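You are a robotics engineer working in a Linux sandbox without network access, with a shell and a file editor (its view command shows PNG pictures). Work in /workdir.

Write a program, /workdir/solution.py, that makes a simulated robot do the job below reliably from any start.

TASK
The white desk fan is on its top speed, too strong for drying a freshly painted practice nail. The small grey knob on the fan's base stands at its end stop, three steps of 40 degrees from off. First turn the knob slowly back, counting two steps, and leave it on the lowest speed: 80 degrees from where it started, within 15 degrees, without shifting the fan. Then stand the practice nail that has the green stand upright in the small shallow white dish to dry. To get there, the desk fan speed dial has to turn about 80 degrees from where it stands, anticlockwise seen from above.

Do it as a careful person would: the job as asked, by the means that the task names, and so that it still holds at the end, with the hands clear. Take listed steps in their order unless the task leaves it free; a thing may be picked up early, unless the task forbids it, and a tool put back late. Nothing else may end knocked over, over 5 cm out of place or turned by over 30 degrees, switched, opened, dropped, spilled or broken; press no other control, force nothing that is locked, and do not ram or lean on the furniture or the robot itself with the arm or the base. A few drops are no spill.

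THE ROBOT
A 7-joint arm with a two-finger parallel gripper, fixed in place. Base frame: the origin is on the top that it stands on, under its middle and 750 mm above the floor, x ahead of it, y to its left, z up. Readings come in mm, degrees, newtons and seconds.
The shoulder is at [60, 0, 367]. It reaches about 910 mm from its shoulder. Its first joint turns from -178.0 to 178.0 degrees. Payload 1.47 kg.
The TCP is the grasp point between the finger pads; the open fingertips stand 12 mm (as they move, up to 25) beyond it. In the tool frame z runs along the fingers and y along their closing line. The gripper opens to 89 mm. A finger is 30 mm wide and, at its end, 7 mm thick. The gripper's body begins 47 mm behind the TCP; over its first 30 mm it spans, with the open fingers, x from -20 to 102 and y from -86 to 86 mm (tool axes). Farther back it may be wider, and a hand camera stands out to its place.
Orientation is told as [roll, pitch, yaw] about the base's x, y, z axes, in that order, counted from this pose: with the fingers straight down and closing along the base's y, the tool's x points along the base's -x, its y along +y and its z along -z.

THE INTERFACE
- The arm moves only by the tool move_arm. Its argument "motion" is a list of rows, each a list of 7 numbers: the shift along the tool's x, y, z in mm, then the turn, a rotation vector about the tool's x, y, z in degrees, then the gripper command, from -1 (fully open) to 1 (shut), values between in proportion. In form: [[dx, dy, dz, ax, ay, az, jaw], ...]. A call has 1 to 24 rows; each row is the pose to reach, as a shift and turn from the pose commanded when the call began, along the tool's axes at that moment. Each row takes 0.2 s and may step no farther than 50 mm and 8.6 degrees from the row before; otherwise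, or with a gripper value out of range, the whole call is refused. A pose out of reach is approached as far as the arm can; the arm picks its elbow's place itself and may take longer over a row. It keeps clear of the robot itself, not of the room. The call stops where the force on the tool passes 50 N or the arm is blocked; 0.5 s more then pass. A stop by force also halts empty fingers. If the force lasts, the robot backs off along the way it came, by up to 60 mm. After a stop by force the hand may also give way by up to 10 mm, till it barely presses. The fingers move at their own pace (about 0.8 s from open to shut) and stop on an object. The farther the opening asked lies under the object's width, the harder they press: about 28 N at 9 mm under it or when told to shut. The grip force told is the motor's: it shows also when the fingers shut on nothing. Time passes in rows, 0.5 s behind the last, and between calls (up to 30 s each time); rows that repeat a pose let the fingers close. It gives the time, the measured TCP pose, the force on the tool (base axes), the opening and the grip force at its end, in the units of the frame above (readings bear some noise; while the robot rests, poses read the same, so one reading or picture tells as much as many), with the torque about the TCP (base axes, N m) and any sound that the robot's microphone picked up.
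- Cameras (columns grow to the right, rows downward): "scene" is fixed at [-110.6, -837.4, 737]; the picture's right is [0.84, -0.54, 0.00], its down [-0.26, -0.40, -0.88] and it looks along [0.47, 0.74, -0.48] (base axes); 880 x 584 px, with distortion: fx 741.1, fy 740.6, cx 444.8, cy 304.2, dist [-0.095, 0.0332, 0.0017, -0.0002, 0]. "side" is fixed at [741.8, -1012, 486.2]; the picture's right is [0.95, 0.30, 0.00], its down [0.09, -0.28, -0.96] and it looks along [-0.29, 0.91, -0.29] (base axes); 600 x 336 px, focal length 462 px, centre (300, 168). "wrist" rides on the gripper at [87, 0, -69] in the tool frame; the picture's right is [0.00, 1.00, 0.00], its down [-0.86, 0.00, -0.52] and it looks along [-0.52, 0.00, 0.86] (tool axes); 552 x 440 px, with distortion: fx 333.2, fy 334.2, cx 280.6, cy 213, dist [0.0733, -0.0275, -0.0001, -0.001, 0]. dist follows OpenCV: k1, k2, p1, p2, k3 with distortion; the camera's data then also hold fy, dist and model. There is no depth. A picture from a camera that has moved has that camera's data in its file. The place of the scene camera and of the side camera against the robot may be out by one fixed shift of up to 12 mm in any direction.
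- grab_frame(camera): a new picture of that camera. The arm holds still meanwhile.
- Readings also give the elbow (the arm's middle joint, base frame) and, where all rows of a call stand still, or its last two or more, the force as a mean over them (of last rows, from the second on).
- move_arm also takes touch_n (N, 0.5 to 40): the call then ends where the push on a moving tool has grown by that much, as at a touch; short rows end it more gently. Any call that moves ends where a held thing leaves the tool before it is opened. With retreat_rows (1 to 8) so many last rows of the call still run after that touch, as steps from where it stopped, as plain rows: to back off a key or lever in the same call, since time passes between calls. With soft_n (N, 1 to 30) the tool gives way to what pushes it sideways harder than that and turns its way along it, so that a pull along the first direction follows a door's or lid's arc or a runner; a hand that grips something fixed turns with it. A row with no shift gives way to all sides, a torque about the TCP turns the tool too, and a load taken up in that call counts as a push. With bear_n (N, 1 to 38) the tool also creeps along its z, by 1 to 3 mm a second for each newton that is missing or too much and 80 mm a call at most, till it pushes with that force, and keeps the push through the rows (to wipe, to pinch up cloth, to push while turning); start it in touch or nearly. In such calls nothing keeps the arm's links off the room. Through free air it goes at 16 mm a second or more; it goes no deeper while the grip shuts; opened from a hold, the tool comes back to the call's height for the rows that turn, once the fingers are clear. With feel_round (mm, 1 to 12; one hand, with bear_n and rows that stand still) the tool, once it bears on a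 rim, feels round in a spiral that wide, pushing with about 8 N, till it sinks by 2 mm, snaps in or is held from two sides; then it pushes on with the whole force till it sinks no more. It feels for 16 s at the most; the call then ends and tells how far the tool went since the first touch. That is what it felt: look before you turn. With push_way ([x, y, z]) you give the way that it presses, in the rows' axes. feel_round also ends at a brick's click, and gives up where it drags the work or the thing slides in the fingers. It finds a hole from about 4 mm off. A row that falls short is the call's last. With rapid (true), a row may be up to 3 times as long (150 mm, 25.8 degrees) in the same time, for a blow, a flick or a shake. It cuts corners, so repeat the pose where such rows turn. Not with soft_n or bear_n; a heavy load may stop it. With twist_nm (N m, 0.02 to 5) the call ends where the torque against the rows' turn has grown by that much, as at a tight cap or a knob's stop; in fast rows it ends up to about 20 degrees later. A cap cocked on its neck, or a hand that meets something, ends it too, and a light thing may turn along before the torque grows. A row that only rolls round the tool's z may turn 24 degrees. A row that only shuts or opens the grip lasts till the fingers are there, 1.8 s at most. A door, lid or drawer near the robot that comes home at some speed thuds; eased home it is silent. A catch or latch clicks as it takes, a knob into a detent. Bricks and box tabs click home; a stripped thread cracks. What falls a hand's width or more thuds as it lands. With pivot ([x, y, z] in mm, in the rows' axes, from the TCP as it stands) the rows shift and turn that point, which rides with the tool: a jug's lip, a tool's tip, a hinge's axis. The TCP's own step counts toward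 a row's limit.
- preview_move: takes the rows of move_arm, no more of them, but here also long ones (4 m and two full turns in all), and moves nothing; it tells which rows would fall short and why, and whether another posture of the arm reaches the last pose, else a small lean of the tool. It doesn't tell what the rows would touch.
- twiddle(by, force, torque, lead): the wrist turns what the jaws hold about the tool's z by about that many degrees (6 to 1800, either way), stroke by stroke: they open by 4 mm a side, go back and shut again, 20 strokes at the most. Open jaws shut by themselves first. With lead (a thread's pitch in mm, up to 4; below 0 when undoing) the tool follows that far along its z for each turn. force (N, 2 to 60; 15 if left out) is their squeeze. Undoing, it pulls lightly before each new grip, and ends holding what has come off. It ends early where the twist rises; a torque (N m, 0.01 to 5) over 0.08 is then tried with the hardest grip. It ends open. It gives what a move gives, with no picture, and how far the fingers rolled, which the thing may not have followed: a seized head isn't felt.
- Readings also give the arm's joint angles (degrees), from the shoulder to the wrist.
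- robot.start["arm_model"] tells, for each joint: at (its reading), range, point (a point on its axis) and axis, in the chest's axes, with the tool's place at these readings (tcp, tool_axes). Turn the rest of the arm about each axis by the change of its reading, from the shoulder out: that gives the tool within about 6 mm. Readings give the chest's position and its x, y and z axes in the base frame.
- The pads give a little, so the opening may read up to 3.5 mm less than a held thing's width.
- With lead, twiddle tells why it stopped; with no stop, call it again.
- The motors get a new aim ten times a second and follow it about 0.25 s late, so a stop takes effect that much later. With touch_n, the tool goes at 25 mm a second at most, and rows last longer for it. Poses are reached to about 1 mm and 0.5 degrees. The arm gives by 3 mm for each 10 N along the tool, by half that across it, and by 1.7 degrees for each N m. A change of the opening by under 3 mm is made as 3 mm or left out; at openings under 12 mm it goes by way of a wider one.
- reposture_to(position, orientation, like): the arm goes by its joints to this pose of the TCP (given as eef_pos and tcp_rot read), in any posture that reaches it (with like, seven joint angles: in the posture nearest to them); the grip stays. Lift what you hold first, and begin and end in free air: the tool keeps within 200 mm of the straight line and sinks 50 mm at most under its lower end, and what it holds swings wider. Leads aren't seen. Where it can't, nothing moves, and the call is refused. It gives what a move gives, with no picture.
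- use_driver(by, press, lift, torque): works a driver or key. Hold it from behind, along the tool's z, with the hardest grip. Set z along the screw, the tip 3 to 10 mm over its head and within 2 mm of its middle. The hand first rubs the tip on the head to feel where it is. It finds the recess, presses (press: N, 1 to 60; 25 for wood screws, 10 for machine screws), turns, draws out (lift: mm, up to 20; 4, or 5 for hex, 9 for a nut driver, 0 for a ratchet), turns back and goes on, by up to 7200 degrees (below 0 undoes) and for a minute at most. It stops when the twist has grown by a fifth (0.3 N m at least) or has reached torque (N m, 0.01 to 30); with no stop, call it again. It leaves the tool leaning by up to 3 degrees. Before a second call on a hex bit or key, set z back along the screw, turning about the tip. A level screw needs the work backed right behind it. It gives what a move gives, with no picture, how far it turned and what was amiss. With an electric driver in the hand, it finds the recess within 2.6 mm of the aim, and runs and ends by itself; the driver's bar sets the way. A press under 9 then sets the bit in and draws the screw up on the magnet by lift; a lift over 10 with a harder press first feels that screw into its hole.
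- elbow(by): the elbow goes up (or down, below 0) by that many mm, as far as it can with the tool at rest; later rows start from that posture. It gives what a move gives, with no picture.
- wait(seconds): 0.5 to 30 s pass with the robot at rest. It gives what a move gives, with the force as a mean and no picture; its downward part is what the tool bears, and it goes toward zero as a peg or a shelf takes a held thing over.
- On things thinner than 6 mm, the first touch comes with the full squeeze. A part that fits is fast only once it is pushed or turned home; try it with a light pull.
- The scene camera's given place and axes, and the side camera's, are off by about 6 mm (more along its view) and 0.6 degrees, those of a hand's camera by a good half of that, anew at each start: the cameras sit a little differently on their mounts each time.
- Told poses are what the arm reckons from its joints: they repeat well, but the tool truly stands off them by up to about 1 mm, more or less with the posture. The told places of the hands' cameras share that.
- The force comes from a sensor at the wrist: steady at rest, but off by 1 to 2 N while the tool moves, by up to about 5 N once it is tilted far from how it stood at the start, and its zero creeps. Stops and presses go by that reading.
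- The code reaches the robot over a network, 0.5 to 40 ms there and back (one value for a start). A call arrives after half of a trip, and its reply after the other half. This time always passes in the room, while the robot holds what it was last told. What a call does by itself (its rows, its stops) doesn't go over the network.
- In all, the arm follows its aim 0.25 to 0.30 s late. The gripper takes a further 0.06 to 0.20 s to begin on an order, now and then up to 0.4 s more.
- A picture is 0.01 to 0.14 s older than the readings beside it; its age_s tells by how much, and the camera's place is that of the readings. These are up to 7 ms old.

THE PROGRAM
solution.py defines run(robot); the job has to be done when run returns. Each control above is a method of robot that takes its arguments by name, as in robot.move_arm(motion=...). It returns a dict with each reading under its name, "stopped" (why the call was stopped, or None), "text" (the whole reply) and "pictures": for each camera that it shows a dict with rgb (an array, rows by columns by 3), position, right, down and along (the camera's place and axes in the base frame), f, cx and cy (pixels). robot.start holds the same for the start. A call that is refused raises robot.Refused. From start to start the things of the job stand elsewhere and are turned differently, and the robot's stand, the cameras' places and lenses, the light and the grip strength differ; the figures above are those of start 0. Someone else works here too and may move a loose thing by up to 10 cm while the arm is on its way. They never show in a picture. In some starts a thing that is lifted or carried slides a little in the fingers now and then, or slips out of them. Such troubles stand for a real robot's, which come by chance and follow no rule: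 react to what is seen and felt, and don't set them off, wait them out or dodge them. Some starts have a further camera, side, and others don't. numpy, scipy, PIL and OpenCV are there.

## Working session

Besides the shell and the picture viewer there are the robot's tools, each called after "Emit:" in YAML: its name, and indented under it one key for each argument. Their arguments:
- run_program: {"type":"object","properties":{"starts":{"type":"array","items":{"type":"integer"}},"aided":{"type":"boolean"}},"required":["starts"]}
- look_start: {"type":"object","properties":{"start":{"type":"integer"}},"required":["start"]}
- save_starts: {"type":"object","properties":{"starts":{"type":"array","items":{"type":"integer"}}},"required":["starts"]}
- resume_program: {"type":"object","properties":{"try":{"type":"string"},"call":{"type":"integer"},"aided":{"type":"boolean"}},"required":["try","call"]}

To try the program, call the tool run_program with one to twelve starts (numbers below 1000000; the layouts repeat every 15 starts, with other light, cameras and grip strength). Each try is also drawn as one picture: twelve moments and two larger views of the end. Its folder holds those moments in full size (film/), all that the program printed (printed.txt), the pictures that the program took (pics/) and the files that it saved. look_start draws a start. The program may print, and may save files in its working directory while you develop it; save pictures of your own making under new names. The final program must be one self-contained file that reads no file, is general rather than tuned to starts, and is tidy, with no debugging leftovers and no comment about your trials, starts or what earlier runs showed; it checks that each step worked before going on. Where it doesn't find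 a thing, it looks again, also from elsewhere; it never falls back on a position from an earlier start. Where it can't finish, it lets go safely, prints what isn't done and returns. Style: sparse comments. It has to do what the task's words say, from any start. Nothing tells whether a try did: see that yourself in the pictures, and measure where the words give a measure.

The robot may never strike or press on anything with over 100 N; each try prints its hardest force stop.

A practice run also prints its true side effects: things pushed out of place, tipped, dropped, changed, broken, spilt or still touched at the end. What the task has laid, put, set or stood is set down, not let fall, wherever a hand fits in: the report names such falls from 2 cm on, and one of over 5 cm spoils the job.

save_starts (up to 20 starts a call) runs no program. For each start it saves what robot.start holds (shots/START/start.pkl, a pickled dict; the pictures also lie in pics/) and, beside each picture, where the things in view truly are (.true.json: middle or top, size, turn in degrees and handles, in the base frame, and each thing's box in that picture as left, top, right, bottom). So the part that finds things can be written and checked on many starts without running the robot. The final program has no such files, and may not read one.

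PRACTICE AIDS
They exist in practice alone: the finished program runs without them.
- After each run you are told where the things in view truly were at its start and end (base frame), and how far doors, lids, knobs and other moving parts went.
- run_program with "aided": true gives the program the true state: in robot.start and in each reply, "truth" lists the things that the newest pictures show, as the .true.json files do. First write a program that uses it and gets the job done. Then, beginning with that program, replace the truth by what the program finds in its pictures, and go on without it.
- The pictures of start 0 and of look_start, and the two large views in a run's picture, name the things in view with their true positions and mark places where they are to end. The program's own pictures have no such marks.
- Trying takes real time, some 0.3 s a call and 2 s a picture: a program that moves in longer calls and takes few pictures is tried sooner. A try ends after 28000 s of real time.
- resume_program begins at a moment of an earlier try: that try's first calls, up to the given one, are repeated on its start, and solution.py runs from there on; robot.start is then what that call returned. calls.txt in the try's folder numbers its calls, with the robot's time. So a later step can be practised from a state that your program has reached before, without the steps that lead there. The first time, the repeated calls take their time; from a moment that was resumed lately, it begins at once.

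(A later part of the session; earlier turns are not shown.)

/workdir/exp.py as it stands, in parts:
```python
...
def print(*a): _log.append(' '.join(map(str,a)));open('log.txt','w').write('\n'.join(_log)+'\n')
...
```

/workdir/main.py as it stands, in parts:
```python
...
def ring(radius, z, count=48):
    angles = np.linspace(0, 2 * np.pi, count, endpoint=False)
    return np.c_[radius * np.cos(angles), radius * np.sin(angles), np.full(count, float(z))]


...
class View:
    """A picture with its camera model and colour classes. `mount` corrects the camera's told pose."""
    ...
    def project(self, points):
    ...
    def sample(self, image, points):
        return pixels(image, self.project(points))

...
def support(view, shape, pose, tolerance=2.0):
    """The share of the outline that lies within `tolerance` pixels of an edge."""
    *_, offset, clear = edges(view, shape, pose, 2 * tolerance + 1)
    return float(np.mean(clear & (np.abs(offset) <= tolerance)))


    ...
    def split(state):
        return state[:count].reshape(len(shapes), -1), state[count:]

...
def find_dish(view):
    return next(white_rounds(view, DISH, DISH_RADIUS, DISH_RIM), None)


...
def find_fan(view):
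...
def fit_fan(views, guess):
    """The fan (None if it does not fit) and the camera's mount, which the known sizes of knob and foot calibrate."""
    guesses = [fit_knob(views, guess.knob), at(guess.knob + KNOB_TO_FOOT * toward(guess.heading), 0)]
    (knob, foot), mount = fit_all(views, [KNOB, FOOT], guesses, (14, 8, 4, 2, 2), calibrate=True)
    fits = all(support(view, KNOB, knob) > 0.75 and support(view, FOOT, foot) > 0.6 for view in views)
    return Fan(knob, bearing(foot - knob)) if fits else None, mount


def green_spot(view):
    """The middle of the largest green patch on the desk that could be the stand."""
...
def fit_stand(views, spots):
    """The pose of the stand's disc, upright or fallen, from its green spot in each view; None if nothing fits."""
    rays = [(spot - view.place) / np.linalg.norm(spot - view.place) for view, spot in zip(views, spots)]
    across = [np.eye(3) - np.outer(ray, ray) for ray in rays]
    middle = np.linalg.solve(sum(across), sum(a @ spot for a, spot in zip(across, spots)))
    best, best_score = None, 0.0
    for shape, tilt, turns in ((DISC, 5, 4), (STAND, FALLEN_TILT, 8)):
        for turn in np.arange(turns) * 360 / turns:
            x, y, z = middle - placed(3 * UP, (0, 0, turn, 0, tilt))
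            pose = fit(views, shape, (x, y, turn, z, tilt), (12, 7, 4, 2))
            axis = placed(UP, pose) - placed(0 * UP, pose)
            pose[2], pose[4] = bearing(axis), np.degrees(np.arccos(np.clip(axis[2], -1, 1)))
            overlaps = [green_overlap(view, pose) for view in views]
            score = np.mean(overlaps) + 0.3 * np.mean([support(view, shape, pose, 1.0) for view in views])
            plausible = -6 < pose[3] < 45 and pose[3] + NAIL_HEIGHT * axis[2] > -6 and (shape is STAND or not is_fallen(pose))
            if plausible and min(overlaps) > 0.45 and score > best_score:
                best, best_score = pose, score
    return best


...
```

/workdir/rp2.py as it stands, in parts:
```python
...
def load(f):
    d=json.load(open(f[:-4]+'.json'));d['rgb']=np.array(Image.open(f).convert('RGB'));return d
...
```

Emit:
run_program:
  starts: [61,71,72,73,74,75,76,77,78,79,80,81]

```text
start 61: the program ran to its end; ended at 114 s after 78 calls; force stops 0; side effects: none; picture: runs/018_start61/film.png
truly, at the start (base frame, mm): desk fan speed dial middle [585.0, 303.0, 48.0], turned to 120.0 degrees (shut 0.0, open 120.0); practice nail on a green stand middle [357.0, 201.0, 16.0], turned 138.0 degrees; trinket dish middle [315.0, 88.0, 12.0], turned 177.0 degrees; desk fan vanes middle [601.0, 324.0, 266.0], turned to 26717.3 degrees (shut 0.0, open 180.0); practice nail on a black stand middle [225.0, 182.0, 16.0], turned 90.0 degrees; blue gel pot lid middle [299.0, 265.0, 19.0], turned 14.0 degrees; blue gel pot middle [299.0, 265.0, 11.0], turned 14.0 degrees; desk fan middle [621.0, 361.0, 201.0], turned -30.0 degrees; kettle switch middle [367.0, 338.0, 38.0], turned to 0.0 degrees (shut 0.0, open 14.0); pink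 gel pot lid middle [237.0, 273.0, 19.0], turned 2.0 degrees; practice nail on a white stand middle [170.0, 182.0, 16.0], turned 90.0 degrees
truly, at the end (base frame, mm): desk fan speed dial middle [585.0, 302.0, 48.0], turned to 40.0 degrees (shut 0.0, open 120.0); practice nail on a green stand middle [314.0, 87.0, 24.0], turned 153.0 degrees; trinket dish middle [315.0, 88.0, 12.0], turned 177.0 degrees; practice nail on a black stand middle [225.0, 182.0, 16.0], turned 90.0 degrees; blue gel pot lid middle [299.0, 265.0, 19.0], turned 14.0 degrees; practice nail on a white stand middle [170.0, 182.0, 16.0], turned 90.0 degrees; blue gel pot middle [299.0, 265.0, 11.0], turned 14.0 degrees; pink gel pot lid middle [237.0, 273.0, 19.0], turned 2.0 degrees; pink gel pot middle [237.0, 273.0, 11.0], turned 2.0 degrees; red gel pot lid middle [175.0, 265.0, 19.0], turned -10.0 degrees; red gel pot middle [175.0, 265.0, 11.0], turned -10.0 degrees; kettle switch middle [367.0, 338.0, 38.0], turned to 0.0 degrees (shut 0.0, open 14.0); blue case clasp button middle [94.0, 208.0, 8.0], slid to -0.0 (shut 0.0, open 2.0); manicure case middle [62.0, 206.0, 5.0], turned 93.0 degrees; kettle lid middle [315.0, 436.0, 215.0], turned to -0.0 degrees (shut 0.0, open 82.0); kettle middle [343.0, 435.0, 114.0], turned 0.0 degrees
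truly, parts that move: desk fan speed dial turns from 0 (shut) to 120 (open) degrees: 120 at the start, 40 to 120 on the way, 40 at the end; desk fan vanes turns from 0 (shut) to 180 (open) degrees: 26717.3 at the start, 26717.3 to 295329 on the way, 295329 at the end; kettle switch turns from 0 (shut) to 14 (open) degrees: 0 at the start, 0 to 0 on the way, 0 at the end; kettle lid turns from 0 (shut) to 82 (open) degrees: -0 at the start, -0 to -0 on the way, -0 at the end; blue case clasp button slides from 0 (shut) to 2 (open) mm: -0 at the start, -0 to -0 on the way, -0 at the end; blue set large clipper elastic slides from 0 (shut) to 6 (open) mm: 2.4 at the start, 2.4 to 2.4 on the way, 2.4 at the end; blue set large nail clipper lever turns from 0 (shut) to 174 (open) degrees: -0 at the start, -0 to -0 on the way, -0 at the end; sixty second key slides from 0 (shut) to 2 (open) mm: -0 at the start, -0 to -0 on the way, -0 at the end
Done: the fan is on its lowest speed and the green nail stands in the dish.

start 71: the program ran to its end; ended at 117 s after 78 calls; force stops 0; side effects: none; picture: runs/018_start71/film.png
truly, at the start (base frame, mm): desk fan speed dial middle [635.0, 303.0, 48.0], turned to 120.0 degrees (shut 0.0, open 120.0); practice nail on a green stand middle [450.0, 181.0, 16.0], turned -78.0 degrees; trinket dish middle [595.0, 23.0, 12.0], turned 119.0 degrees; desk fan vanes middle [651.0, 324.0, 266.0], turned to 26379.9 degrees (shut 0.0, open 180.0); practice nail on a black stand middle [275.0, 182.0, 16.0], turned 90.0 degrees; blue gel pot lid middle [349.0, 265.0, 19.0], turned 14.0 degrees; blue gel pot middle [349.0, 265.0, 11.0], turned 14.0 degrees; kettle switch middle [417.0, 338.0, 38.0],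 turned to 0.0 degrees (shut 0.0, open 14.0); pink gel pot lid middle [287.0, 273.0, 19.0], turned 2.0 degrees; practice nail on a white stand middle [220.0, 182.0, 16.0], turned 90.0 degrees; pink gel pot middle [287.0, 273.0, 11.0], turned 2.0 degrees; red gel pot lid middle [225.0, 265.0, 19.0], turned -10.0 degrees; kettle lid middle [365.0, 436.0, 215.0], turned to -0.0 degrees (shut 0.0, open 82.0); desk fan middle [671.0, 361.0, 201.0], turned -30.0 degrees; red gel pot middle [225.0, 265.0, 11.0], turned -10.0 degrees; kettle middle [393.0, 435.0, 114.0], turned 0.0 degrees
truly, at the end (base frame, mm): desk fan speed dial middle [635.0, 302.0, 48.0], turned to 40.1 degrees (shut 0.0, open 120.0); practice nail on a green stand middle [596.0, 22.0, 24.0], turned -76.0 degrees; trinket dish middle [595.0, 23.0, 12.0], turned 119.0 degrees; desk fan vanes middle [651.0, 324.0, 266.0], turned to 381962.2 degrees (shut 0.0, open 180.0); desk fan middle [671.0, 361.0, 201.0], turned -30.0 degrees; blue gel pot lid middle [349.0, 265.0, 19.0], turned 14.0 degrees; blue gel pot middle [349.0, 265.0, 11.0], turned 14.0 degrees; kettle switch middle [417.0, 338.0, 38.0], turned to 0.0 degrees (shut 0.0, open 14.0); practice nail on a black stand middle [275.0, 182.0, 16.0], turned 90.0 degrees; pink gel pot lid middle [287.0, 273.0, 19.0], turned 2.0 degrees; pink gel pot middle [287.0, 273.0, 11.0], turned 2.0 degrees
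truly, parts that move: desk fan speed dial turns from 0 (shut) to 120 (open) degrees: 120 at the start, 40.1 to 120 on the way, 40.1 at the end; desk fan vanes turns from 0 (shut) to 180 (open) degrees: 26379.9 at the start, 26379.9 to 381962 on the way, 381962 at the end; kettle switch turns from 0 (shut) to 14 (open) degrees: 0 at the start, 0 to 0 on the way, 0 at the end; kettle lid turns from 0 (shut) to 82 (open) degrees: -0 at the start, -0 to -0 on the way, -0 at the end; blue case clasp button slides from 0 (shut) to 2 (open) mm: -0 at the start, -0 to -0 on the way, -0 at the end; blue set large clipper elastic slides from 0 (shut) to 6 (open) mm: 2.4 at the start, 2.4 to 2.4 on the way, 2.4 at the end; blue set large nail clipper lever turns from 0 (shut) to 174 (open) degrees: -0 at the start, -0 to -0 on the way, -0 at the end; blue set large nail clipper jaw turns from 0 (shut) to 2 (open) degrees: -0 at the start, -0 to -0 on the way, -0 at the end
Done: the fan is on its lowest speed and the green nail stands in the dish.

start 72: the program ran to its end; ended at 114 s after 79 calls; force stops 0; side effects: none; picture: runs/018_start72/film.png
truly, at the start (base frame, mm): desk fan speed dial middle [635.0, 303.0, 48.0], turned to 120.0 degrees (shut 0.0, open 120.0); practice nail on a green stand middle [357.0, 183.0, 16.0], turned 44.0 degrees; trinket dish middle [676.0, 12.0, 12.0], turned 38.0 degrees; practice nail on a black stand middle [275.0, 182.0, 16.0], turned 90.0 degrees; blue gel pot lid middle [349.0, 265.0, 19.0], turned 14.0 degrees; practice nail on a white stand middle [220.0, 182.0, 16.0], turned 90.0 degrees; desk fan vanes middle [651.0, 324.0, 266.0], turned to 26759.5 degrees (shut 0.0, open 180.0); blue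 gel pot middle [349.0, 265.0, 11.0], turned 14.0 degrees
truly, at the end (base frame, mm): desk fan speed dial middle [635.0, 302.0, 48.0], turned to 40.0 degrees (shut 0.0, open 120.0); practice nail on a green stand middle [678.0, 11.0, 24.0], turned 44.0 degrees; trinket dish middle [676.0, 12.0, 12.0], turned 38.0 degrees; desk fan vanes middle [651.0, 324.0, 266.0], turned to 208668.1 degrees (shut 0.0, open 180.0); desk fan middle [671.0, 361.0, 201.0], turned -30.0 degrees
truly, parts that move: desk fan speed dial turns from 0 (shut) to 120 (open) degrees: 120 at the start, 39.9 to 120 on the way, 40 at the end; desk fan vanes turns from 0 (shut) to 180 (open) degrees: 26759.5 at the start, 26759.5 to 208668 on the way, 208668 at the end; kettle switch turns from 0 (shut) to 14 (open) degrees: 0 at the start, 0 to 0 on the way, 0 at the end; kettle lid turns from 0 (shut) to 82 (open) degrees: -0 at the start, -0 to -0 on the way, -0 at the end; blue case clasp button slides from 0 (shut) to 2 (open) mm: -0 at the start, -0 to -0 on the way, -0 at the end; blue set large clipper elastic slides from 0 (shut) to 6 (open) mm: 2.4 at the start, 2.4 to 2.4 on the way, 2.4 at the end; blue set large nail clipper lever turns from 0 (shut) to 174 (open) degrees: -0 at the start, -0 to -0 on the way, -0 at the end; blue set large nail clipper jaw turns from 0 (shut) to 2 (open) degrees: -0 at the start, -0 to -0 on the way, -0 at the end
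Done: the fan is on its lowest speed and the green nail stands in the dish.

start 73: the program ran to its end; ended at 117 s after 79 calls; force stops 0; side effects: none; picture: runs/018_start73/film.png
truly, at the start (base frame, mm): desk fan speed dial middle [635.0, 303.0, 48.0], turned to 120.0 degrees (shut 0.0, open 120.0); practice nail on a green stand middle [387.0, 188.0, 16.0], turned 112.0 degrees; trinket dish middle [697.0, -24.0, 12.0], turned 175.0 degrees; desk fan vanes middle [651.0, 324.0, 266.0], turned to 26337.8 degrees (shut 0.0, open 180.0); blue gel pot lid middle [349.0, 265.0, 19.0], turned 14.0 degrees; practice nail on a black stand middle [275.0, 182.0, 16.0], turned 90.0 degrees; blue gel pot middle [349.0, 265.0, 11.0], turned 14.0 degrees; kettle switch middle [417.0, 338.0, 38.0], turned to 0.0 degrees (shut 0.0, open 14.0); pink gel pot lid middle [287.0, 273.0, 19.0], turned 2.0 degrees; practice nail on a white stand middle [220.0, 182.0, 16.0], turned 90.0 degrees; kettle lid middle [365.0, 436.0, 215.0], turned to -0.0 degrees (shut 0.0, open 82.0); pink gel pot middle [287.0, 273.0, 11.0], turned 2.0 degrees; desk fan middle [671.0, 361.0, 201.0], turned -30.0 degrees; red gel pot lid middle [225.0, 265.0, 19.0], turned -10.0 degrees; red gel pot middle [225.0, 265.0, 11.0], turned -10.0 degrees; kettle middle [393.0, 435.0, 114.0], turned 0.0 degrees
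truly, at the end (base frame, mm): desk fan speed dial middle [635.0, 302.0, 48.0], turned to 39.5 degrees (shut 0.0, open 120.0); practice nail on a green stand middle [698.0, -24.0, 24.0], turned 111.0 degrees; trinket dish middle [697.0, -24.0, 12.0], turned 175.0 degrees; desk fan vanes middle [651.0, 324.0, 266.0], turned to 217370.8 degrees (shut 0.0, open 180.0); desk fan middle [671.0, 361.0, 201.0], turned -30.0 degrees
truly, parts that move: desk fan speed dial turns from 0 (shut) to 120 (open) degrees: 120 at the start, 39.4 to 120 on the way, 39.5 at the end; desk fan vanes turns from 0 (shut) to 180 (open) degrees: 26337.8 at the start, 26337.8 to 217371 on the way, 217371 at the end; kettle switch turns from 0 (shut) to 14 (open) degrees: 0 at the start, 0 to 0 on the way, 0 at the end; kettle lid turns from 0 (shut) to 82 (open) degrees: -0 at the start, -0 to -0 on the way, -0 at the end; blue case clasp button slides from 0 (shut) to 2 (open) mm: -0 at the start, -0 to -0 on the way, -0 at the end; blue set large clipper elastic slides from 0 (shut) to 6 (open) mm: 2.4 at the start, 2.4 to 2.4 on the way, 2.4 at the end; blue set large nail clipper lever turns from 0 (shut) to 174 (open) degrees: -0 at the start, -0 to -0 on the way, -0 at the end; blue set large nail clipper jaw turns from 0 (shut) to 2 (open) degrees: -0 at the start, -0 to -0 on the way, -0 at the end
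Done: the fan is on its lowest speed and the green nail stands in the dish.

start 74: the program ran to its end; ended at 118 s after 79 calls; force stops 0; side effects: none; picture: runs/018_start74/film.png
truly, at the start (base frame, mm): desk fan speed dial middle [685.0, 303.0, 48.0], turned to 120.0 degrees (shut 0.0, open 120.0); practice nail on a green stand middle [461.0, 286.0, 16.0], turned 178.0 degrees; trinket dish middle [410.0, -2.0, 12.0], turned 22.0 degrees; practice nail on a black stand middle [325.0, 182.0, 16.0], turned 90.0 degrees; pink gel pot lid middle [337.0, 273.0, 19.0], turned 2.0 degrees; red gel pot lid middle [275.0, 265.0, 19.0], turned -10.0 degrees; blue gel pot lid middle [399.0, 265.0, 19.0], turned 14.0 degrees; practice nail on a white stand middle [270.0, 182.0, 16.0], turned 90.0 degrees; pink gel pot middle [337.0, 273.0, 11.0], turned 2.0 degrees; red gel pot middle [275.0, 265.0, 11.0], turned -10.0 degrees; blue gel pot middle [399.0, 265.0, 11.0], turned 14.0 degrees; kettle lid middle [415.0, 436.0, 215.0], turned to -0.0 degrees (shut 0.0, open 82.0); blue case clasp button middle [194.0, 208.0, 8.0], slid to -0.0 (shut 0.0, open 2.0); blue set large nail clipper lever middle [176.0, 197.0, 7.0], turned to -0.0 degrees (shut 0.0, open 174.0); blue set large clipper elastic middle [176.0, 192.0, 6.0], slid to 2.4 (shut 0.0, open 6.0); blue set large nail clipper jaw middle [176.0, 196.0, 6.0], turned to -0.0 degrees (shut 0.0, open 2.0)
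truly, at the end (base frame, mm): desk fan speed dial middle [685.0, 303.0, 48.0], turned to 39.3 degrees (shut 0.0, open 120.0); practice nail on a green stand middle [411.0, -3.0, 24.0], turned 178.0 degrees; trinket dish middle [410.0, -2.0, 12.0], turned 22.0 degrees; practice nail on a black stand middle [325.0, 182.0, 16.0], turned 90.0 degrees; practice nail on a white stand middle [270.0, 182.0, 16.0], turned 90.0 degrees; blue gel pot lid middle [399.0, 265.0, 19.0], turned 14.0 degrees; blue gel pot middle [399.0, 265.0, 11.0], turned 14.0 degrees; pink gel pot lid middle [337.0, 273.0, 19.0], turned 2.0 degrees; pink gel pot middle [337.0, 273.0, 11.0], turned 2.0 degrees; red gel pot lid middle [275.0, 265.0, 19.0], turned -10.0 degrees; red gel pot middle [275.0, 265.0, 11.0], turned -10.0 degrees; blue case clasp button middle [194.0, 208.0, 8.0], slid to -0.0 (shut 0.0, open 2.0); blue set large clipper elastic middle [176.0, 192.0, 6.0], slid to 2.4 (shut 0.0, open 6.0); large nail clipper middle [176.0, 190.0, 4.0], turned 93.0 degrees; blue set large nail clipper jaw middle [176.0, 196.0, 6.0], turned to -0.0 degrees (shut 0.0, open 2.0); blue set large nail clipper lever middle [176.0, 197.0, 7.0], turned to -0.0 degrees (shut 0.0, open 174.0)
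truly, parts that move: desk fan speed dial turns from 0 (shut) to 120 (open) degrees: 120 at the start, 39.2 to 120 on the way, 39.3 at the end; kettle lid turns from 0 (shut) to 82 (open) degrees: -0 at the start, -0 to -0 on the way, -0 at the end; blue case clasp button slides from 0 (shut) to 2 (open) mm: -0 at the start, -0 to -0 on the way, -0 at the end; blue set large nail clipper lever turns from 0 (shut) to 174 (open) degrees: -0 at the start, -0 to -0 on the way, -0 at the end; blue set large clipper elastic slides from 0 (shut) to 6 (open) mm: 2.4 at the start, 2.4 to 2.4 on the way, 2.4 at the end; blue set large nail clipper jaw turns from 0 (shut) to 2 (open) degrees: -0 at the start, -0 to -0 on the way, -0 at the end; kettle switch turns from 0 (shut) to 14 (open) degrees: 0 at the start, 0 to 0 on the way, 0 at the end; desk fan vanes turns from 0 (shut) to 180 (open) degrees: 43709.2 at the start, 43709.2 to 229465 on the way, 229465 at the end
Done: the fan is on its lowest speed and the green nail stands in the dish.

start 75: the program ran to its end; ended at 116 s after 79 calls; force stops 0; side effects: none; picture: runs/018_start75/film.png
truly, at the start (base frame, mm): desk fan speed dial middle [635.0, 303.0, 48.0], turned to 120.0 degrees (shut 0.0, open 120.0); practice nail on a green stand middle [376.0, 122.0, 16.0], turned -36.0 degrees; trinket dish middle [443.0, -28.0, 12.0], turned 47.0 degrees; desk fan vanes middle [651.0, 324.0, 266.0], turned to 26126.9 degrees (shut 0.0, open 180.0); desk fan middle [671.0, 361.0, 201.0], turned -30.0 degrees; kettle switch middle [417.0, 338.0, 38.0], turned to 0.0 degrees (shut 0.0, open 14.0); blue gel pot lid middle [349.0, 265.0, 19.0], turned 14.0 degrees; blue gel pot middle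 [349.0, 265.0, 11.0], turned 14.0 degrees; kettle lid middle [365.0, 436.0, 215.0], turned to -0.0 degrees (shut 0.0, open 82.0); practice nail on a black stand middle [275.0, 182.0, 16.0], turned 90.0 degrees; pink gel pot lid middle [287.0, 273.0, 19.0], turned 2.0 degrees; pink gel pot middle [287.0, 273.0, 11.0], turned 2.0 degrees; kettle middle [393.0, 435.0, 114.0], turned 0.0 degrees; practice nail on a white stand middle [220.0, 182.0, 16.0], turned 90.0 degrees; red gel pot lid middle [225.0, 265.0, 19.0], turned -10.0 degrees; red gel pot middle [225.0, 265.0, 11.0], turned -10.0 degrees
truly, at the end (base frame, mm): desk fan speed dial middle [635.0, 303.0, 48.0], turned to 40.0 degrees (shut 0.0, open 120.0); practice nail on a green stand middle [444.0, -28.0, 24.0], turned -39.0 degrees; trinket dish middle [443.0, -28.0, 12.0], turned 47.0 degrees; practice nail on a black stand middle [275.0, 182.0, 16.0], turned 90.0 degrees; blue gel pot lid middle [349.0, 265.0, 19.0], turned 14.0 degrees; blue gel pot middle [349.0, 265.0, 11.0], turned 14.0 degrees; practice nail on a white stand middle [220.0, 182.0, 16.0], turned 90.0 degrees; pink gel pot lid middle [287.0, 273.0, 19.0], turned 2.0 degrees; pink gel pot middle [287.0, 273.0, 11.0], turned 2.0 degrees; kettle switch middle [417.0, 338.0, 38.0], turned to 0.0 degrees (shut 0.0, open 14.0); red gel pot lid middle [225.0, 265.0, 19.0], turned -10.0 degrees; red gel pot middle [225.0, 265.0, 11.0], turned -10.0 degrees; desk fan vanes middle [651.0, 324.0, 266.0], turned to 226644.1 degrees (shut 0.0, open 180.0); blue case clasp button middle [144.0, 208.0, 8.0], slid to -0.0 (shut 0.0, open 2.0); blue set large clipper elastic middle [126.0, 192.0, 6.0], slid to 2.4 (shut 0.0, open 6.0); large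 nail clipper middle [126.0, 190.0, 4.0], turned 93.0 degrees
truly, parts that move: desk fan speed dial turns from 0 (shut) to 120 (open) degrees: 120 at the start, 39.9 to 120 on the way, 40 at the end; desk fan vanes turns from 0 (shut) to 180 (open) degrees: 26126.9 at the start, 26126.9 to 226644 on the way, 226644 at the end; kettle switch turns from 0 (shut) to 14 (open) degrees: 0 at the start, 0 to 0 on the way, 0 at the end; kettle lid turns from 0 (shut) to 82 (open) degrees: -0 at the start, -0 to -0 on the way, -0 at the end; blue case clasp button slides from 0 (shut) to 2 (open) mm: -0 at the start, -0 to -0 on the way, -0 at the end; blue set large clipper elastic slides from 0 (shut) to 6 (open) mm: 2.4 at the start, 2.4 to 2.4 on the way, 2.4 at the end; blue set large nail clipper jaw turns from 0 (shut) to 2 (open) degrees: -0 at the start, -0 to -0 on the way, -0 at the end; blue set large nail clipper lever turns from 0 (shut) to 174 (open) degrees: -0 at the start, -0 to -0 on the way, -0 at the end
Done: the fan is on its lowest speed and the green nail stands in the dish.

start 76: the program ran to its end; ended at 115 s after 79 calls; force stops 0; side effects: none; picture: runs/018_start76/film.png
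truly, at the start (base frame, mm): desk fan speed dial middle [585.0, 303.0, 48.0], turned to 120.0 degrees (shut 0.0, open 120.0); practice nail on a green stand middle [357.0, 201.0, 16.0], turned 138.0 degrees; trinket dish middle [315.0, 88.0, 12.0], turned 177.0 degrees; kettle lid middle [315.0, 436.0, 215.0], turned to -0.0 degrees (shut 0.0, open 82.0); sixty second key middle [117.0, 395.0, 88.0], slid to -0.0 (shut 0.0, open 2.0); kettle middle [343.0, 435.0, 114.0], turned 0.0 degrees; nail lamp plug middle [199.0, 638.0, 180.0], turned 0.0 degrees; kettle plug middle [270.0, 638.0, 180.0], turned 0.0 degrees; kettle switch middle [367.0, 338.0, 38.0], turned to 0.0 degrees (shut 0.0, open 14.0); pink gel pot lid middle [237.0, 273.0, 19.0], turned 2.0 degrees; nail lamp middle [70.0, 425.0, 44.0], turned 0.0 degrees; thirty second key middle [23.0, 395.0, 88.0], slid to -0.0 (shut 0.0, open 2.0); kettle base middle [312.0, 435.0, 12.0], turned 0.0 degrees; red gel pot lid middle [175.0, 265.0, 19.0], turned -10.0 degrees; blue gel pot lid middle [299.0, 265.0, 19.0], turned 14.0 degrees; pink gel pot middle [237.0, 273.0, 11.0], turned 2.0 degrees
truly, at the end (base frame, mm): desk fan speed dial middle [585.0, 302.0, 48.0], turned to 39.9 degrees (shut 0.0, open 120.0); practice nail on a green stand middle [316.0, 88.0, 24.0], turned 153.0 degrees; trinket dish middle [315.0, 88.0, 12.0], turned 177.0 degrees; practice nail on a black stand middle [225.0, 182.0, 16.0], turned 90.0 degrees; blue gel pot lid middle [299.0, 265.0, 19.0], turned 14.0 degrees; blue gel pot middle [299.0, 265.0, 11.0], turned 14.0 degrees; practice nail on a white stand middle [170.0, 182.0, 16.0], turned 90.0 degrees; pink gel pot lid middle [237.0, 273.0, 19.0], turned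 2.0 degrees; pink gel pot middle [237.0, 273.0, 11.0], turned 2.0 degrees; red gel pot lid middle [175.0, 265.0, 19.0], turned -10.0 degrees; red gel pot middle [175.0, 265.0, 11.0], turned -10.0 degrees; kettle switch middle [367.0, 338.0, 38.0], turned to 0.0 degrees (shut 0.0, open 14.0); blue case clasp button middle [94.0, 208.0, 8.0], slid to -0.0 (shut 0.0, open 2.0); blue set large clipper elastic middle [76.0, 192.0, 6.0], slid to 2.4 (shut 0.0, open 6.0); large nail clipper middle [76.0, 190.0, 4.0], turned 93.0 degrees; blue set large nail clipper lever middle [76.0, 197.0, 7.0], turned to -0.0 degrees (shut 0.0, open 174.0)
truly, parts that move: desk fan speed dial turns from 0 (shut) to 120 (open) degrees: 120 at the start, 39.8 to 120 on the way, 39.9 at the end; kettle lid turns from 0 (shut) to 82 (open) degrees: -0 at the start, -0 to -0 on the way, -0 at the end; sixty second key slides from 0 (shut) to 2 (open) mm: -0 at the start, -0 to -0 on the way, -0 at the end; kettle switch turns from 0 (shut) to 14 (open) degrees: 0 at the start, 0 to 0 on the way, 0 at the end; thirty second key slides from 0 (shut) to 2 (open) mm: -0 at the start, -0 to -0 on the way, -0 at the end; desk fan vanes turns from 0 (shut) to 180 (open) degrees: 47924.8 at the start, 47924.8 to 230155 on the way, 230155 at the end; blue case clasp button slides from 0 (shut) to 2 (open) mm: -0 at the start, -0 to -0 on the way, -0 at the end; blue set large clipper elastic slides from 0 (shut) to 6 (open) mm: 2.4 at the start, 2.4 to 2.4 on the way, 2.4 at the end
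Done: the fan is on its lowest speed and the green nail stands in the dish.

start 77: the program ran to its end; ended at 134 s after 95 calls; force stops 0; side effects: none; picture: runs/018_start77/film.png
truly, at the start (base frame, mm): desk fan speed dial middle [685.0, 303.0, 48.0], turned to 120.0 degrees (shut 0.0, open 120.0); practice nail on a green stand middle [452.0, 185.0, 16.0], turned -139.0 degrees; trinket dish middle [706.0, -74.0, 12.0], turned 3.0 degrees; practice nail on a black stand middle [325.0, 182.0, 16.0], turned 90.0 degrees
truly, at the end (base frame, mm): desk fan speed dial middle [685.0, 302.0, 48.0], turned to 39.3 degrees (shut 0.0, open 120.0); practice nail on a green stand middle [709.0, -73.0, 24.0], turned -145.0 degrees; trinket dish middle [706.0, -74.0, 12.0], turned 3.0 degrees; desk fan vanes middle [701.0, 324.0, 266.0], turned to 211784.5 degrees (shut 0.0, open 180.0); desk fan middle [721.0, 361.0, 201.0], turned -30.0 degrees
truly, parts that move: desk fan speed dial turns from 0 (shut) to 120 (open) degrees: 120 at the start, 39.3 to 120 on the way, 39.3 at the end; desk fan vanes turns from 0 (shut) to 180 (open) degrees: 34307.3 at the start, 34307.3 to 211784 on the way, 211784 at the end; kettle switch turns from 0 (shut) to 14 (open) degrees: 0 at the start, 0 to 0 on the way, 0 at the end; kettle lid turns from 0 (shut) to 82 (open) degrees: -0 at the start, -0 to -0 on the way, -0 at the end; blue case clasp button slides from 0 (shut) to 2 (open) mm: -0 at the start, -0 to -0 on the way, -0 at the end; blue set large clipper elastic slides from 0 (shut) to 6 (open) mm: 2.4 at the start, 2.4 to 2.4 on the way, 2.4 at the end; blue set large nail clipper lever turns from 0 (shut) to 174 (open)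 degrees: -0 at the start, -0 to -0 on the way, -0 at the end; blue set small clipper elastic slides from 0 (shut) to 6 (open) mm: 2.4 at the start, 2.4 to 2.4 on the way, 2.4 at the end
Looking for the nail again: the green stand is no longer where it was
Done: the fan is on its lowest speed and the green nail stands in the dish.

start 78: the program ran to its end; ended at 113 s after 78 calls; force stops 0; side effects: none; picture: runs/018_start78/film.png
truly, at the start (base frame, mm): desk fan speed dial middle [585.0, 303.0, 48.0], turned to 120.0 degrees (shut 0.0, open 120.0); practice nail on a green stand middle [248.0, 112.0, 16.0], turned 8.0 degrees; trinket dish middle [515.0, -47.0, 12.0], turned 170.0 degrees; desk fan vanes middle [601.0, 324.0, 266.0], turned to 26506.4 degrees (shut 0.0, open 180.0)
truly, at the end (base frame, mm): desk fan speed dial middle [585.0, 303.0, 48.0], turned to 39.8 degrees (shut 0.0, open 120.0); practice nail on a green stand middle [516.0, -49.0, 24.0], turned 3.0 degrees; trinket dish middle [515.0, -47.0, 12.0], turned 170.0 degrees; desk fan vanes middle [601.0, 324.0, 266.0], turned to 205586.0 degrees (shut 0.0, open 180.0); practice nail on a black stand middle [225.0, 182.0, 16.0], turned 90.0 degrees; blue gel pot lid middle [299.0, 265.0, 19.0], turned 14.0 degrees; blue gel pot middle [299.0, 265.0, 11.0], turned 14.0 degrees; desk fan middle [621.0, 361.0, 201.0], turned -30.0 degrees; kettle switch middle [367.0, 338.0, 38.0], turned to 0.0 degrees (shut 0.0, open 14.0)
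truly, parts that move: desk fan speed dial turns from 0 (shut) to 120 (open) degrees: 120 at the start, 39.7 to 120 on the way, 39.8 at the end; desk fan vanes turns from 0 (shut) to 180 (open) degrees: 26506.4 at the start, 26506.4 to 205586 on the way, 205586 at the end; kettle switch turns from 0 (shut) to 14 (open) degrees: 0 at the start, 0 to 0 on the way, 0 at the end; kettle lid turns from 0 (shut) to 82 (open) degrees: -0 at the start, -0 to -0 on the way, -0 at the end; blue case clasp button slides from 0 (shut) to 2 (open) mm: -0 at the start, -0 to -0 on the way, -0 at the end; blue set large clipper elastic slides from 0 (shut) to 6 (open) mm: 2.4 at the start, 2.4 to 2.4 on the way, 2.4 at the end; blue set large nail clipper jaw turns from 0 (shut) to 2 (open) degrees: -0 at the start, -0 to -0 on the way, -0 at the end; blue set large nail clipper lever turns from 0 (shut) to 174 (open) degrees: -0 at the start, -0 to -0 on the way, -0 at the end
Done: the fan is on its lowest speed and the green nail stands in the dish.

start 79: the program ran to its end; ended at 116 s after 79 calls; force stops 0; side effects: none; picture: runs/018_start79/film.png
truly, at the start (base frame, mm): desk fan speed dial middle [635.0, 303.0, 48.0], turned to 120.0 degrees (shut 0.0, open 120.0); practice nail on a green stand middle [347.0, 165.0, 16.0], turned 93.0 degrees; trinket dish middle [391.0, -16.0, 12.0], turned -40.0 degrees; kettle lid middle [365.0, 436.0, 215.0], turned to -0.0 degrees (shut 0.0, open 82.0); sixty second key middle [167.0, 395.0, 88.0], slid to -0.0 (shut 0.0, open 2.0); nail lamp plug middle [249.0, 638.0, 180.0], turned 0.0 degrees; kettle middle [393.0, 435.0, 114.0], turned 0.0 degrees; thirty second key middle [73.0, 395.0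, 88.0], slid to -0.0 (shut 0.0, open 2.0); nail lamp middle [120.0, 425.0, 44.0], turned 0.0 degrees; kettle plug middle [320.0, 638.0, 180.0], turned 0.0 degrees; pink gel pot lid middle [287.0, 273.0, 19.0], turned 2.0 degrees; red gel pot lid middle [225.0, 265.0, 19.0], turned -10.0 degrees; kettle base middle [362.0, 435.0, 12.0], turned 0.0 degrees; pink gel pot middle [287.0, 273.0, 11.0], turned 2.0 degrees; red gel pot middle [225.0, 265.0, 11.0], turned -10.0 degrees; kettle switch middle [417.0, 338.0, 38.0], turned to 0.0 degrees (shut 0.0, open 14.0)
truly, at the end (base frame, mm): desk fan speed dial middle [635.0, 302.0, 48.0], turned to 39.6 degrees (shut 0.0, open 120.0); practice nail on a green stand middle [391.0, -17.0, 24.0], turned 90.0 degrees; trinket dish middle [391.0, -16.0, 12.0], turned -40.0 degrees; practice nail on a black stand middle [275.0, 182.0, 16.0], turned 90.0 degrees; practice nail on a white stand middle [220.0, 182.0, 16.0], turned 90.0 degrees; blue gel pot lid middle [349.0, 265.0, 19.0], turned 14.0 degrees; blue gel pot middle [349.0, 265.0, 11.0], turned 14.0 degrees; pink gel pot lid middle [287.0, 273.0, 19.0], turned 2.0 degrees; pink gel pot middle [287.0, 273.0, 11.0], turned 2.0 degrees; red gel pot lid middle [225.0, 265.0, 19.0], turned -10.0 degrees; red gel pot middle [225.0, 265.0, 11.0], turned -10.0 degrees; blue case clasp button middle [144.0, 208.0, 8.0], slid to -0.0 (shut 0.0, open 2.0); kettle switch middle [417.0, 338.0, 38.0], turned to 0.0 degrees (shut 0.0, open 14.0); blue set large clipper elastic middle [126.0, 192.0, 6.0], slid to 2.4 (shut 0.0, open 6.0); large nail clipper middle [126.0, 190.0, 4.0], turned 93.0 degrees; blue set large nail clipper jaw middle [126.0, 196.0, 6.0], turned to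 -0.0 degrees (shut 0.0, open 2.0)
truly, parts that move: desk fan speed dial turns from 0 (shut) to 120 (open) degrees: 120 at the start, 39.6 to 120 on the way, 39.6 at the end; kettle lid turns from 0 (shut) to 82 (open) degrees: -0 at the start, -0 to -0 on the way, -0 at the end; sixty second key slides from 0 (shut) to 2 (open) mm: -0 at the start, -0 to -0 on the way, -0 at the end; thirty second key slides from 0 (shut) to 2 (open) mm: -0 at the start, -0 to -0 on the way, -0 at the end; kettle switch turns from 0 (shut) to 14 (open) degrees: 0 at the start, 0 to 0 on the way, 0 at the end; desk fan vanes turns from 0 (shut) to 180 (open) degrees: 48557.1 at the start, 48557.1 to 231250 on the way, 231250 at the end; blue case clasp button slides from 0 (shut) to 2 (open) mm: -0 at the start, -0 to -0 on the way, -0 at the end; blue set large clipper elastic slides from 0 (shut) to 6 (open) mm: 2.4 at the start, 2.4 to 2.4 on the way, 2.4 at the end
Done: the fan is on its lowest speed and the green nail stands in the dish.

start 80: the program ran to its end; ended at 120 s after 80 calls; force stops 0; side effects: none; picture: runs/018_start80/film.png
truly, at the start (base frame, mm): desk fan speed dial middle [585.0, 303.0, 48.0], turned to 120.0 degrees (shut 0.0, open 120.0); practice nail on a green stand middle [310.0, 165.0, 16.0], turned -163.0 degrees; trinket dish middle [624.0, 2.0, 12.0], turned 106.0 degrees; kettle lid middle [315.0, 436.0, 215.0], turned to -0.0 degrees (shut 0.0, open 82.0); blue gel pot lid middle [299.0, 265.0, 19.0], turned 14.0 degrees; pink gel pot lid middle [237.0, 273.0, 19.0], turned 2.0 degrees; blue gel pot middle [299.0, 265.0, 11.0], turned 14.0 degrees; pink gel pot middle [237.0, 273.0, 11.0], turned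 2.0 degrees; red gel pot lid middle [175.0, 265.0, 19.0], turned -10.0 degrees; kettle switch middle [367.0, 338.0, 38.0], turned to 0.0 degrees (shut 0.0, open 14.0); kettle middle [343.0, 435.0, 114.0], turned 0.0 degrees; practice nail on a black stand middle [225.0, 182.0, 16.0], turned 90.0 degrees; sixty second key middle [117.0, 395.0, 88.0], slid to -0.0 (shut 0.0, open 2.0); red gel pot middle [175.0, 265.0, 11.0], turned -10.0 degrees; practice nail on a white stand middle [170.0, 182.0, 16.0], turned 90.0 degrees; desk fan vanes middle [601.0, 324.0, 266.0], turned to 26126.9 degrees (shut 0.0, open 180.0)
truly, at the end (base frame, mm): desk fan speed dial middle [585.0, 302.0, 48.0], turned to 40.1 degrees (shut 0.0, open 120.0); practice nail on a green stand middle [623.0, 2.0, 24.0], turned -163.0 degrees; trinket dish middle [624.0, 2.0, 12.0], turned 106.0 degrees; desk fan vanes middle [601.0, 324.0, 266.0], turned to 390912.0 degrees (shut 0.0, open 180.0); desk fan middle [621.0, 361.0, 201.0], turned -30.0 degrees
truly, parts that move: desk fan speed dial turns from 0 (shut) to 120 (open) degrees: 120 at the start, 40 to 120 on the way, 40.1 at the end; kettle lid turns from 0 (shut) to 82 (open) degrees: -0 at the start, -0 to -0 on the way, -0 at the end; kettle switch turns from 0 (shut) to 14 (open) degrees: 0 at the start, 0 to 0 on the way, 0 at the end; sixty second key slides from 0 (shut) to 2 (open) mm: -0 at the start, -0 to -0 on the way, -0 at the end; desk fan vanes turns from 0 (shut) to 180 (open) degrees: 26126.9 at the start, 26126.9 to 390912 on the way, 390912 at the end; blue case clasp button slides from 0 (shut) to 2 (open) mm: -0 at the start, -0 to -0 on the way, -0 at the end; blue set large clipper elastic slides from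 0 (shut) to 6 (open) mm: 2.4 at the start, 2.4 to 2.4 on the way, 2.4 at the end; blue set large nail clipper jaw turns from 0 (shut) to 2 (open) degrees: -0 at the start, -0 to -0 on the way, -0 at the end
Done: the fan is on its lowest speed and the green nail stands in the dish.

start 81: the program ran to its end; ended at 113 s after 78 calls; force stops 0; side effects: none; picture: runs/018_start81/film.png
truly, at the start (base frame, mm): desk fan speed dial middle [635.0, 303.0, 48.0], turned to 120.0 degrees (shut 0.0, open 120.0); practice nail on a green stand middle [399.0, 191.0, 16.0], turned 99.0 degrees; trinket dish middle [313.0, 35.0, 12.0], turned -71.0 degrees
truly, at the end (base frame, mm): desk fan speed dial middle [635.0, 302.0, 48.0], turned to 39.7 degrees (shut 0.0, open 120.0); practice nail on a green stand middle [313.0, 34.0, 24.0], turned 105.0 degrees; trinket dish middle [313.0, 35.0, 12.0], turned -71.0 degrees; practice nail on a black stand middle [275.0, 182.0, 16.0], turned 90.0 degrees; practice nail on a white stand middle [220.0, 182.0, 16.0], turned 90.0 degrees; blue gel pot lid middle [349.0, 265.0, 19.0], turned 14.0 degrees; blue gel pot middle [349.0, 265.0, 11.0], turned 14.0 degrees; pink gel pot lid middle [287.0, 273.0, 19.0], turned 2.0 degrees; pink gel pot middle [287.0, 273.0, 11.0], turned 2.0 degrees; red gel pot lid middle [225.0, 265.0, 19.0], turned -10.0 degrees; blue case clasp button middle [144.0, 208.0, 8.0], slid to -0.0 (shut 0.0, open 2.0); red gel pot middle [225.0, 265.0, 11.0], turned -10.0 degrees; blue set large clipper elastic middle [126.0, 192.0, 6.0], slid to 2.4 (shut 0.0, open 6.0); large nail clipper middle [126.0, 190.0, 4.0], turned 93.0 degrees; blue set large nail clipper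 jaw middle [126.0, 196.0, 6.0], turned to -0.0 degrees (shut 0.0, open 2.0); blue set large nail clipper lever middle [126.0, 197.0, 7.0], turned to -0.0 degrees (shut 0.0, open 174.0)
truly, parts that move: desk fan speed dial turns from 0 (shut) to 120 (open) degrees: 120 at the start, 39.7 to 120 on the way, 39.7 at the end; desk fan vanes turns from 0 (shut) to 180 (open) degrees: 31566.6 at the start, 31566.6 to 218218 on the way, 218218 at the end; kettle switch turns from 0 (shut) to 14 (open) degrees: 0 at the start, 0 to 0 on the way, 0 at the end; kettle lid turns from 0 (shut) to 82 (open) degrees: -0 at the start, -0 to -0 on the way, -0 at the end; blue case clasp button slides from 0 (shut) to 2 (open) mm: -0 at the start, -0 to -0 on the way, -0 at the end; blue set large clipper elastic slides from 0 (shut) to 6 (open) mm: 2.4 at the start, 2.4 to 2.4 on the way, 2.4 at the end; blue set large nail clipper lever turns from 0 (shut) to 174 (open) degrees: -0 at the start, -0 to -0 on the way, -0 at the end; blue set large nail clipper jaw turns from 0 (shut) to 2 (open) degrees: -0 at the start, -0 to -0 on the way, -0 at the end
Done: the fan is on its lowest speed and the green nail stands in the dish.
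```

```bash
cd /workdir; cat > rp5.py <<'E'
from rp2 import *
rows=[]
for run in sorted(glob.glob('runs/0[01][25678]_start*')):
    fs=sorted(glob.glob(run+'/pics/*_wrist.png'))
    if len(fs)<12: continue
    p=load(fs[-1]);v=View(p);d=find_dish(v)
    if d is None: print(run,'no dish');continue
    r,g,b=cv2.split(cv2.GaussianBlur(p['rgb'].astype(np.float32),(0,0),.8)+4);R,B=np.log(r/g),np.log(b/g)
    w=d+ring(44,18)
    uv=v.project(d+[0,0,10]);yy,xx=np.mgrid[:r.shape[0],:r.shape[1]];near=np.hypot(xx-uv[0],yy-uv[1])<35
    G=near&(R<np.median(v.sample(R,w))-0.2)
    rows.append([np.median(v.sample(R,w)),np.median(v.sample(B,w)),np.percentile(v.sample(v.light,w),10),np.median(R[v.desk]),np.median(B[v.desk]),np.median(R[G]),np.median(B[G]),np.median(v.light[G]),np.median(g[v.desk])])
rows=np.array(rows);print(len(rows));print('whiteR whiteB whiteL deskR deskB greenR greenB greenL deskG')
for n,f in(('min',np.min),('mean',np.mean),('max',np.max),('sd',np.std)): print(n,f(rows,0))
E
python rp5.py
```

```text
runs/002_start0 no dish
runs/005_start19 no dish
runs/005_start28 no dish
runs/006_start30 no dish
runs/018_start61 no dish
61
whiteR whiteB whiteL deskR deskB greenR greenB greenL deskG
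min [-0.11 -0.15  0.    0.34 -0.58   nan   nan   nan 64.66]
mean [-0.05 -0.07  1.45  0.4  -0.5    nan   nan   nan 79.63]
max [  0.04  -0.01   2.26   0.5   -0.42    nan    nan    nan 105.44]
sd [0.03 0.03 0.29 0.03 0.03  nan  nan  nan 9.78]
numpy/_core/fromnumeric.py:3860: RuntimeWarning: Mean of empty slice.
  return _methods._mean(a, axis=axis, dtype=dtype,
numpy/_core/_methods.py:144: RuntimeWarning: invalid value encountered in divide
  ret = ret.dtype.type(ret / rcount)
```

```bash
cd /workdir; sed -i 's/np\.min)/np.nanmin)/;s/np\.mean)/np.nanmean)/;s/np\.max)/np.nanmax)/;s/np\.std)/np.nanstd)/' rp5.py; python rp5.py 2>/dev/null | tail -5
cat > rp6.py <<'E'
from rp2 import *
from multiprocessing import Pool
def deg(p,gain,cast,blur,noise,rg):
    q=dict(p);im=p['rgb'].astype(np.float32)*gain*cast
    if blur: im=cv2.GaussianBlur(im,(0,0),blur)
    q['rgb']=np.clip(im+rg.normal(0,noise,im.shape),0,255).astype(np.uint8);return q
def one(a):
    run,seed=a
    rg=np.random.default_rng(seed)
    fs=sorted(glob.glob(run+'/pics/*_wrist.png'))
    ps=[load(f) for f in fs[1:]]
    if len(ps)>17: return None
    f0=find_fan(View(ps[0]));ref,m0=fit_fan([View(p) for p in ps[1:4]],f0)
    def stand(ps,m):
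        vs=[View(p,m) for p in ps];sp=[green_spot(v) for v in vs]
        if any(s is None for s in sp): return None
        return fit_stand(vs,sp)
    s0=stand(ps[-3:],m0)
    gain=rg.choice([.65,1.35]);cast=np.exp(np.r_[rg.choice([-.06,.06]),0,rg.choice([-.06,.06])]);blur=rg.uniform(.5,1.2);noise=rg.uniform(2,5)
    ps=[deg(p,gain,cast,blur,noise,rg) for p in ps]
    tag=f'{run[5:]} g{gain} {cast} b{blur:.1f} n{noise:.0f}'
    f=find_fan(View(ps[0]))
    if f is None: return tag+' FIRST LOOK MISSED'
    views=[View(p) for p in ps[1:4]]
    seen=next(filter(None,map(find_fan,views[::-1])),None)
    fit_,m=fit_fan(views,seen or f)
    if not fit_: return tag+' NOFIT'
    d=fit_.knob-ref.knob;d[2]=(d[2]+90)%180-90
    v=View(ps[7],m);s=stand(ps[-3:],m)
    return tag+f' knob {d} dish {find_dish(v) is not None} spot {green_spot(v) is not None} stand '+('NONE' if s is None else f'{s[:2]-s0[:2]} tilt {s[4]:.0f}')
if __name__=='__main__':
    jobs=[(r,i) for i,r in enumerate(sorted(glob.glob('runs/01[2568]_start*'))) if r!='runs/016_start61']
    with Pool(2) as P:
        for l in P.imap(one,jobs):
            if l: print(l)
E
OMP_NUM_THREADS=1 python rp6.py
```

```text
whiteR whiteB whiteL deskR deskB greenR greenB greenL deskG
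min [-0.11 -0.15  0.    0.34 -0.58 -0.5  -0.33  0.58 64.66]
mean [-0.05 -0.07  1.45  0.4  -0.5  -0.4  -0.23  0.84 79.63]
max [  0.04  -0.01   2.26   0.5   -0.42  -0.25  -0.15   1.03 105.44]
sd [0.03 0.03 0.29 0.03 0.03 0.04 0.03 0.12 9.78]
012_start45 g1.35 [1.06 1.   1.06] b0.5 n2 knob [-0.04  0.01 -0.11] dish True spot True stand [-0.01 -0.03] tilt 8multiprocessing.pool.RemoteTraceback: 
"""
Traceback (most recent call last):
  File "/workdir/rp6.py", line 29, in one
    v=View(ps[7],m);s=stand(ps[-3:],m)
                      ~~~~~^^^^^^^^^^^
  File "/workdir/rp6.py", line 17, in stand
    return fit_stand(vs,sp)
  File "/workdir/main.py", line 314, in fit_stand
    pose = fit(views, shape, (x, y, turn, z, tilt), (12, 7, 4, 2))
  File "/workdir/main.py", line 224, in fit
    return fit_all(views, [shape], [pose], reaches)[0][0]
           ~~~~~~~^^^^^^^^^^^^^^^^^^^^^^^^^^^^^^^^^
  File "/workdir/main.py", line 217, in fit_all
    found = [(view, k, edges(view, shapes[k], pose, reach)) for view in views for k, pose in enumerate(split(state)[0])]
                       ~~~~~^^^^^^^^^^^^^^^^^^^^^^^^^^^^^^
  File "/workdir/main.py", line 186, in edges
    clear = strength > max(0.04, 0.25 * np.percentile(strength, 75))
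                                        ~~~~~~~~~~~~~^^^^^^^^^^^^^^
IndexError: index -1 is out of bounds for axis 0 with size 0
"""

The above exception was the direct cause of the following exception:

Traceback (most recent call last):
  File "/workdir/rp6.py", line 34, in <module>
    for l in P.imap(one,jobs):
             ~~~~~~^^^^^^^^^^
IndexError: index -1 is out of bounds for axis 0 with size 0
```

```bash
cd /workdir; python - <<'E'
s=open('main.py').read()
def rep(a,b):
    global s
    assert s.count(a)==1,(s.count(a),a)
    s=s.replace(a,b)
rep("np.percentile(strength, 75))","np.percentile(np.r_[strength, 0.0], 75))")
rep("    return float(np.mean(clear & (np.abs(offset) <= tolerance)))","    return np.sum(clear & (np.abs(offset) <= tolerance)) / max(len(clear), 1)")
rep("middle = np.linalg.solve(sum(across), sum(a @ spot for a, spot in zip(across, spots)))","middle = np.linalg.pinv(sum(across)) @ sum(a @ spot for a, spot in zip(across, spots))")
open('main.py','w').write(s)
E
OMP_NUM_THREADS=1 python rp6.py
```

```text
012_start45 g1.35 [1.06 1.   1.06] b0.5 n2 knob [-0.04  0.01 -0.11] dish True spot True stand [-0.01 -0.03] tilt 8
012_start47 g1.35 [0.94 1.   0.94] b1.1 n2 knob [-0.06 -0.03 -0.79] dish True spot True stand NONE
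012_start48 g1.35 [0.94 1.   0.94] b1.1 n4 knob [-0.03  0.06 -0.47] dish True spot True stand NONE
012_start49 g1.35 [1.06 1.   1.06] b1.2 n2 knob [-0.02 -0.05 -0.66] dish True spot True stand [-0.1  0.1] tilt 1
012_start50 g1.35 [1.06 1.   0.94] b0.9 n3 knob [-0.14 -0.05 -0.41] dish True spot True stand [-0.17 -0.05] tilt 6
012_start52 g1.35 [1.06 1.   1.06] b1.0 n3 knob [-0.01 -0.03  0.2 ] dish True spot True stand [-0.05 -0.08] tilt 5
015_start53 g1.35 [0.94 1.   0.94] b0.7 n4 knob [ 0.05 -0.05  0.  ] dish True spot True stand [0.03 0.19] tilt 2
015_start55 g1.35 [1.06 1.   0.94] b1.1 n2 knob [ 0.03 -0.05 -1.05] dish True spot True stand [-0.09 -0.13] tilt 10
015_start56 g0.65 [0.94 1.   1.06] b0.9 n2 knob [-0.02 -0.   -0.36] dish True spot True stand [-0.08 -0.31] tilt 1
015_start57 g1.35 [0.94 1.   1.06] b0.6 n3 knob [-0.04  0.04  0.16] dish True spot True stand [-0.01 -0.08] tilt 1
015_start58 g1.35 [1.06 1.   1.06] b1.1 n3 knob [-0.03 -0.02 -0.44] dish True spot True stand [ 0.02 -0.18] tilt 8
015_start59 g0.65 [1.06 1.   1.06] b1.0 n5 knob [-0.02  0.04  1.1 ] dish True spot True stand [ 0.04 -0.22] tilt 5
015_start63 g1.35 [1.06 1.   1.06] b0.7 n2 knob [-0.04  0.01 -0.19] dish True spot True stand [0.07 0.09] tilt 4
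016_start64 g1.35 [0.94 1.   0.94] b0.7 n2 knob [-0.01 -0.03 -0.15] dish True spot True stand NONE
016_start65 g1.35 [0.94 1.   0.94] b0.6 n4 knob [-0.01  0.04 -0.02] dish True spot True stand NONE
016_start67 g1.35 [0.94 1.   1.06] b0.6 n4 knob [-0.02  0.02 -0.06] dish True spot True stand [-0.03  0.02] tilt 3
016_start68 g0.65 [1.06 1.   0.94] b0.6 n2 knob [-0.03  0.03  0.05] dish True spot True stand [-0.03  0.03] tilt 3
016_start69 g0.65 [0.94 1.   1.06] b0.9 n4 knob [ 0.19 -0.06 -0.15] dish True spot True stand NONE
016_start70 g1.35 [0.94 1.   1.06] b0.7 n3 knob [-0.07  0.02  0.07] dish True spot True stand [-0.03 -0.01] tilt 5
018_start61 g1.35 [0.94 1.   1.06] b0.5 n4 knob [-0.02  0.04 -0.46] dish True spot True stand [-0.07  0.25] tilt 7
018_start71 g0.65 [1.06 1.   0.94] b0.6 n3 knob [ 0.12 -0.07  0.01] dish True spot True stand [-0.05 -0.4 ] tilt 2
018_start72 g1.35 [1.06 1.   0.94] b1.0 n2 knob [-0.01  0.01 -0.28] dish True spot True stand [ 0.01 -0.  ] tilt 0
018_start73 g1.35 [0.94 1.   1.06] b0.9 n3 knob [0.01 0.03 0.09] dish True spot True stand NONE
018_start74 g0.65 [0.94 1.   1.06] b0.6 n4 knob [-0.01  0.01 -0.51] dish True spot True stand NONE
018_start75 g1.35 [1.06 1.   0.94] b1.0 n3 knob [ 0.03 -0.01 -0.35] dish True spot True stand [ 0.08 -0.3 ] tilt 5
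018_start76 g1.35 [0.94 1.   1.06] b0.8 n3 knob [ 0.03  0.06 -0.1 ] dish True spot True stand [0.04 0.35] tilt 7
018_start78 g0.65 [0.94 1.   0.94] b0.7 n4 knob [ 0.01 -0.06 -0.07] dish True spot True stand [0.12 0.79] tilt 7
018_start79 g0.65 [0.94 1.   1.06] b1.2 n5 knob [-0.05  0.04 -0.24] dish True spot True stand NONE
018_start80 g0.65 [0.94 1.   0.94] b1.1 n3 knob [ 0.02 -0.04 -0.12] dish True spot True stand NONE
018_start81 g0.65 [1.06 1.   1.06] b0.5 n4 knob [ 0.01 -0.04  0.58] dish True spot True stand [0.16 2.14] tilt 0
```

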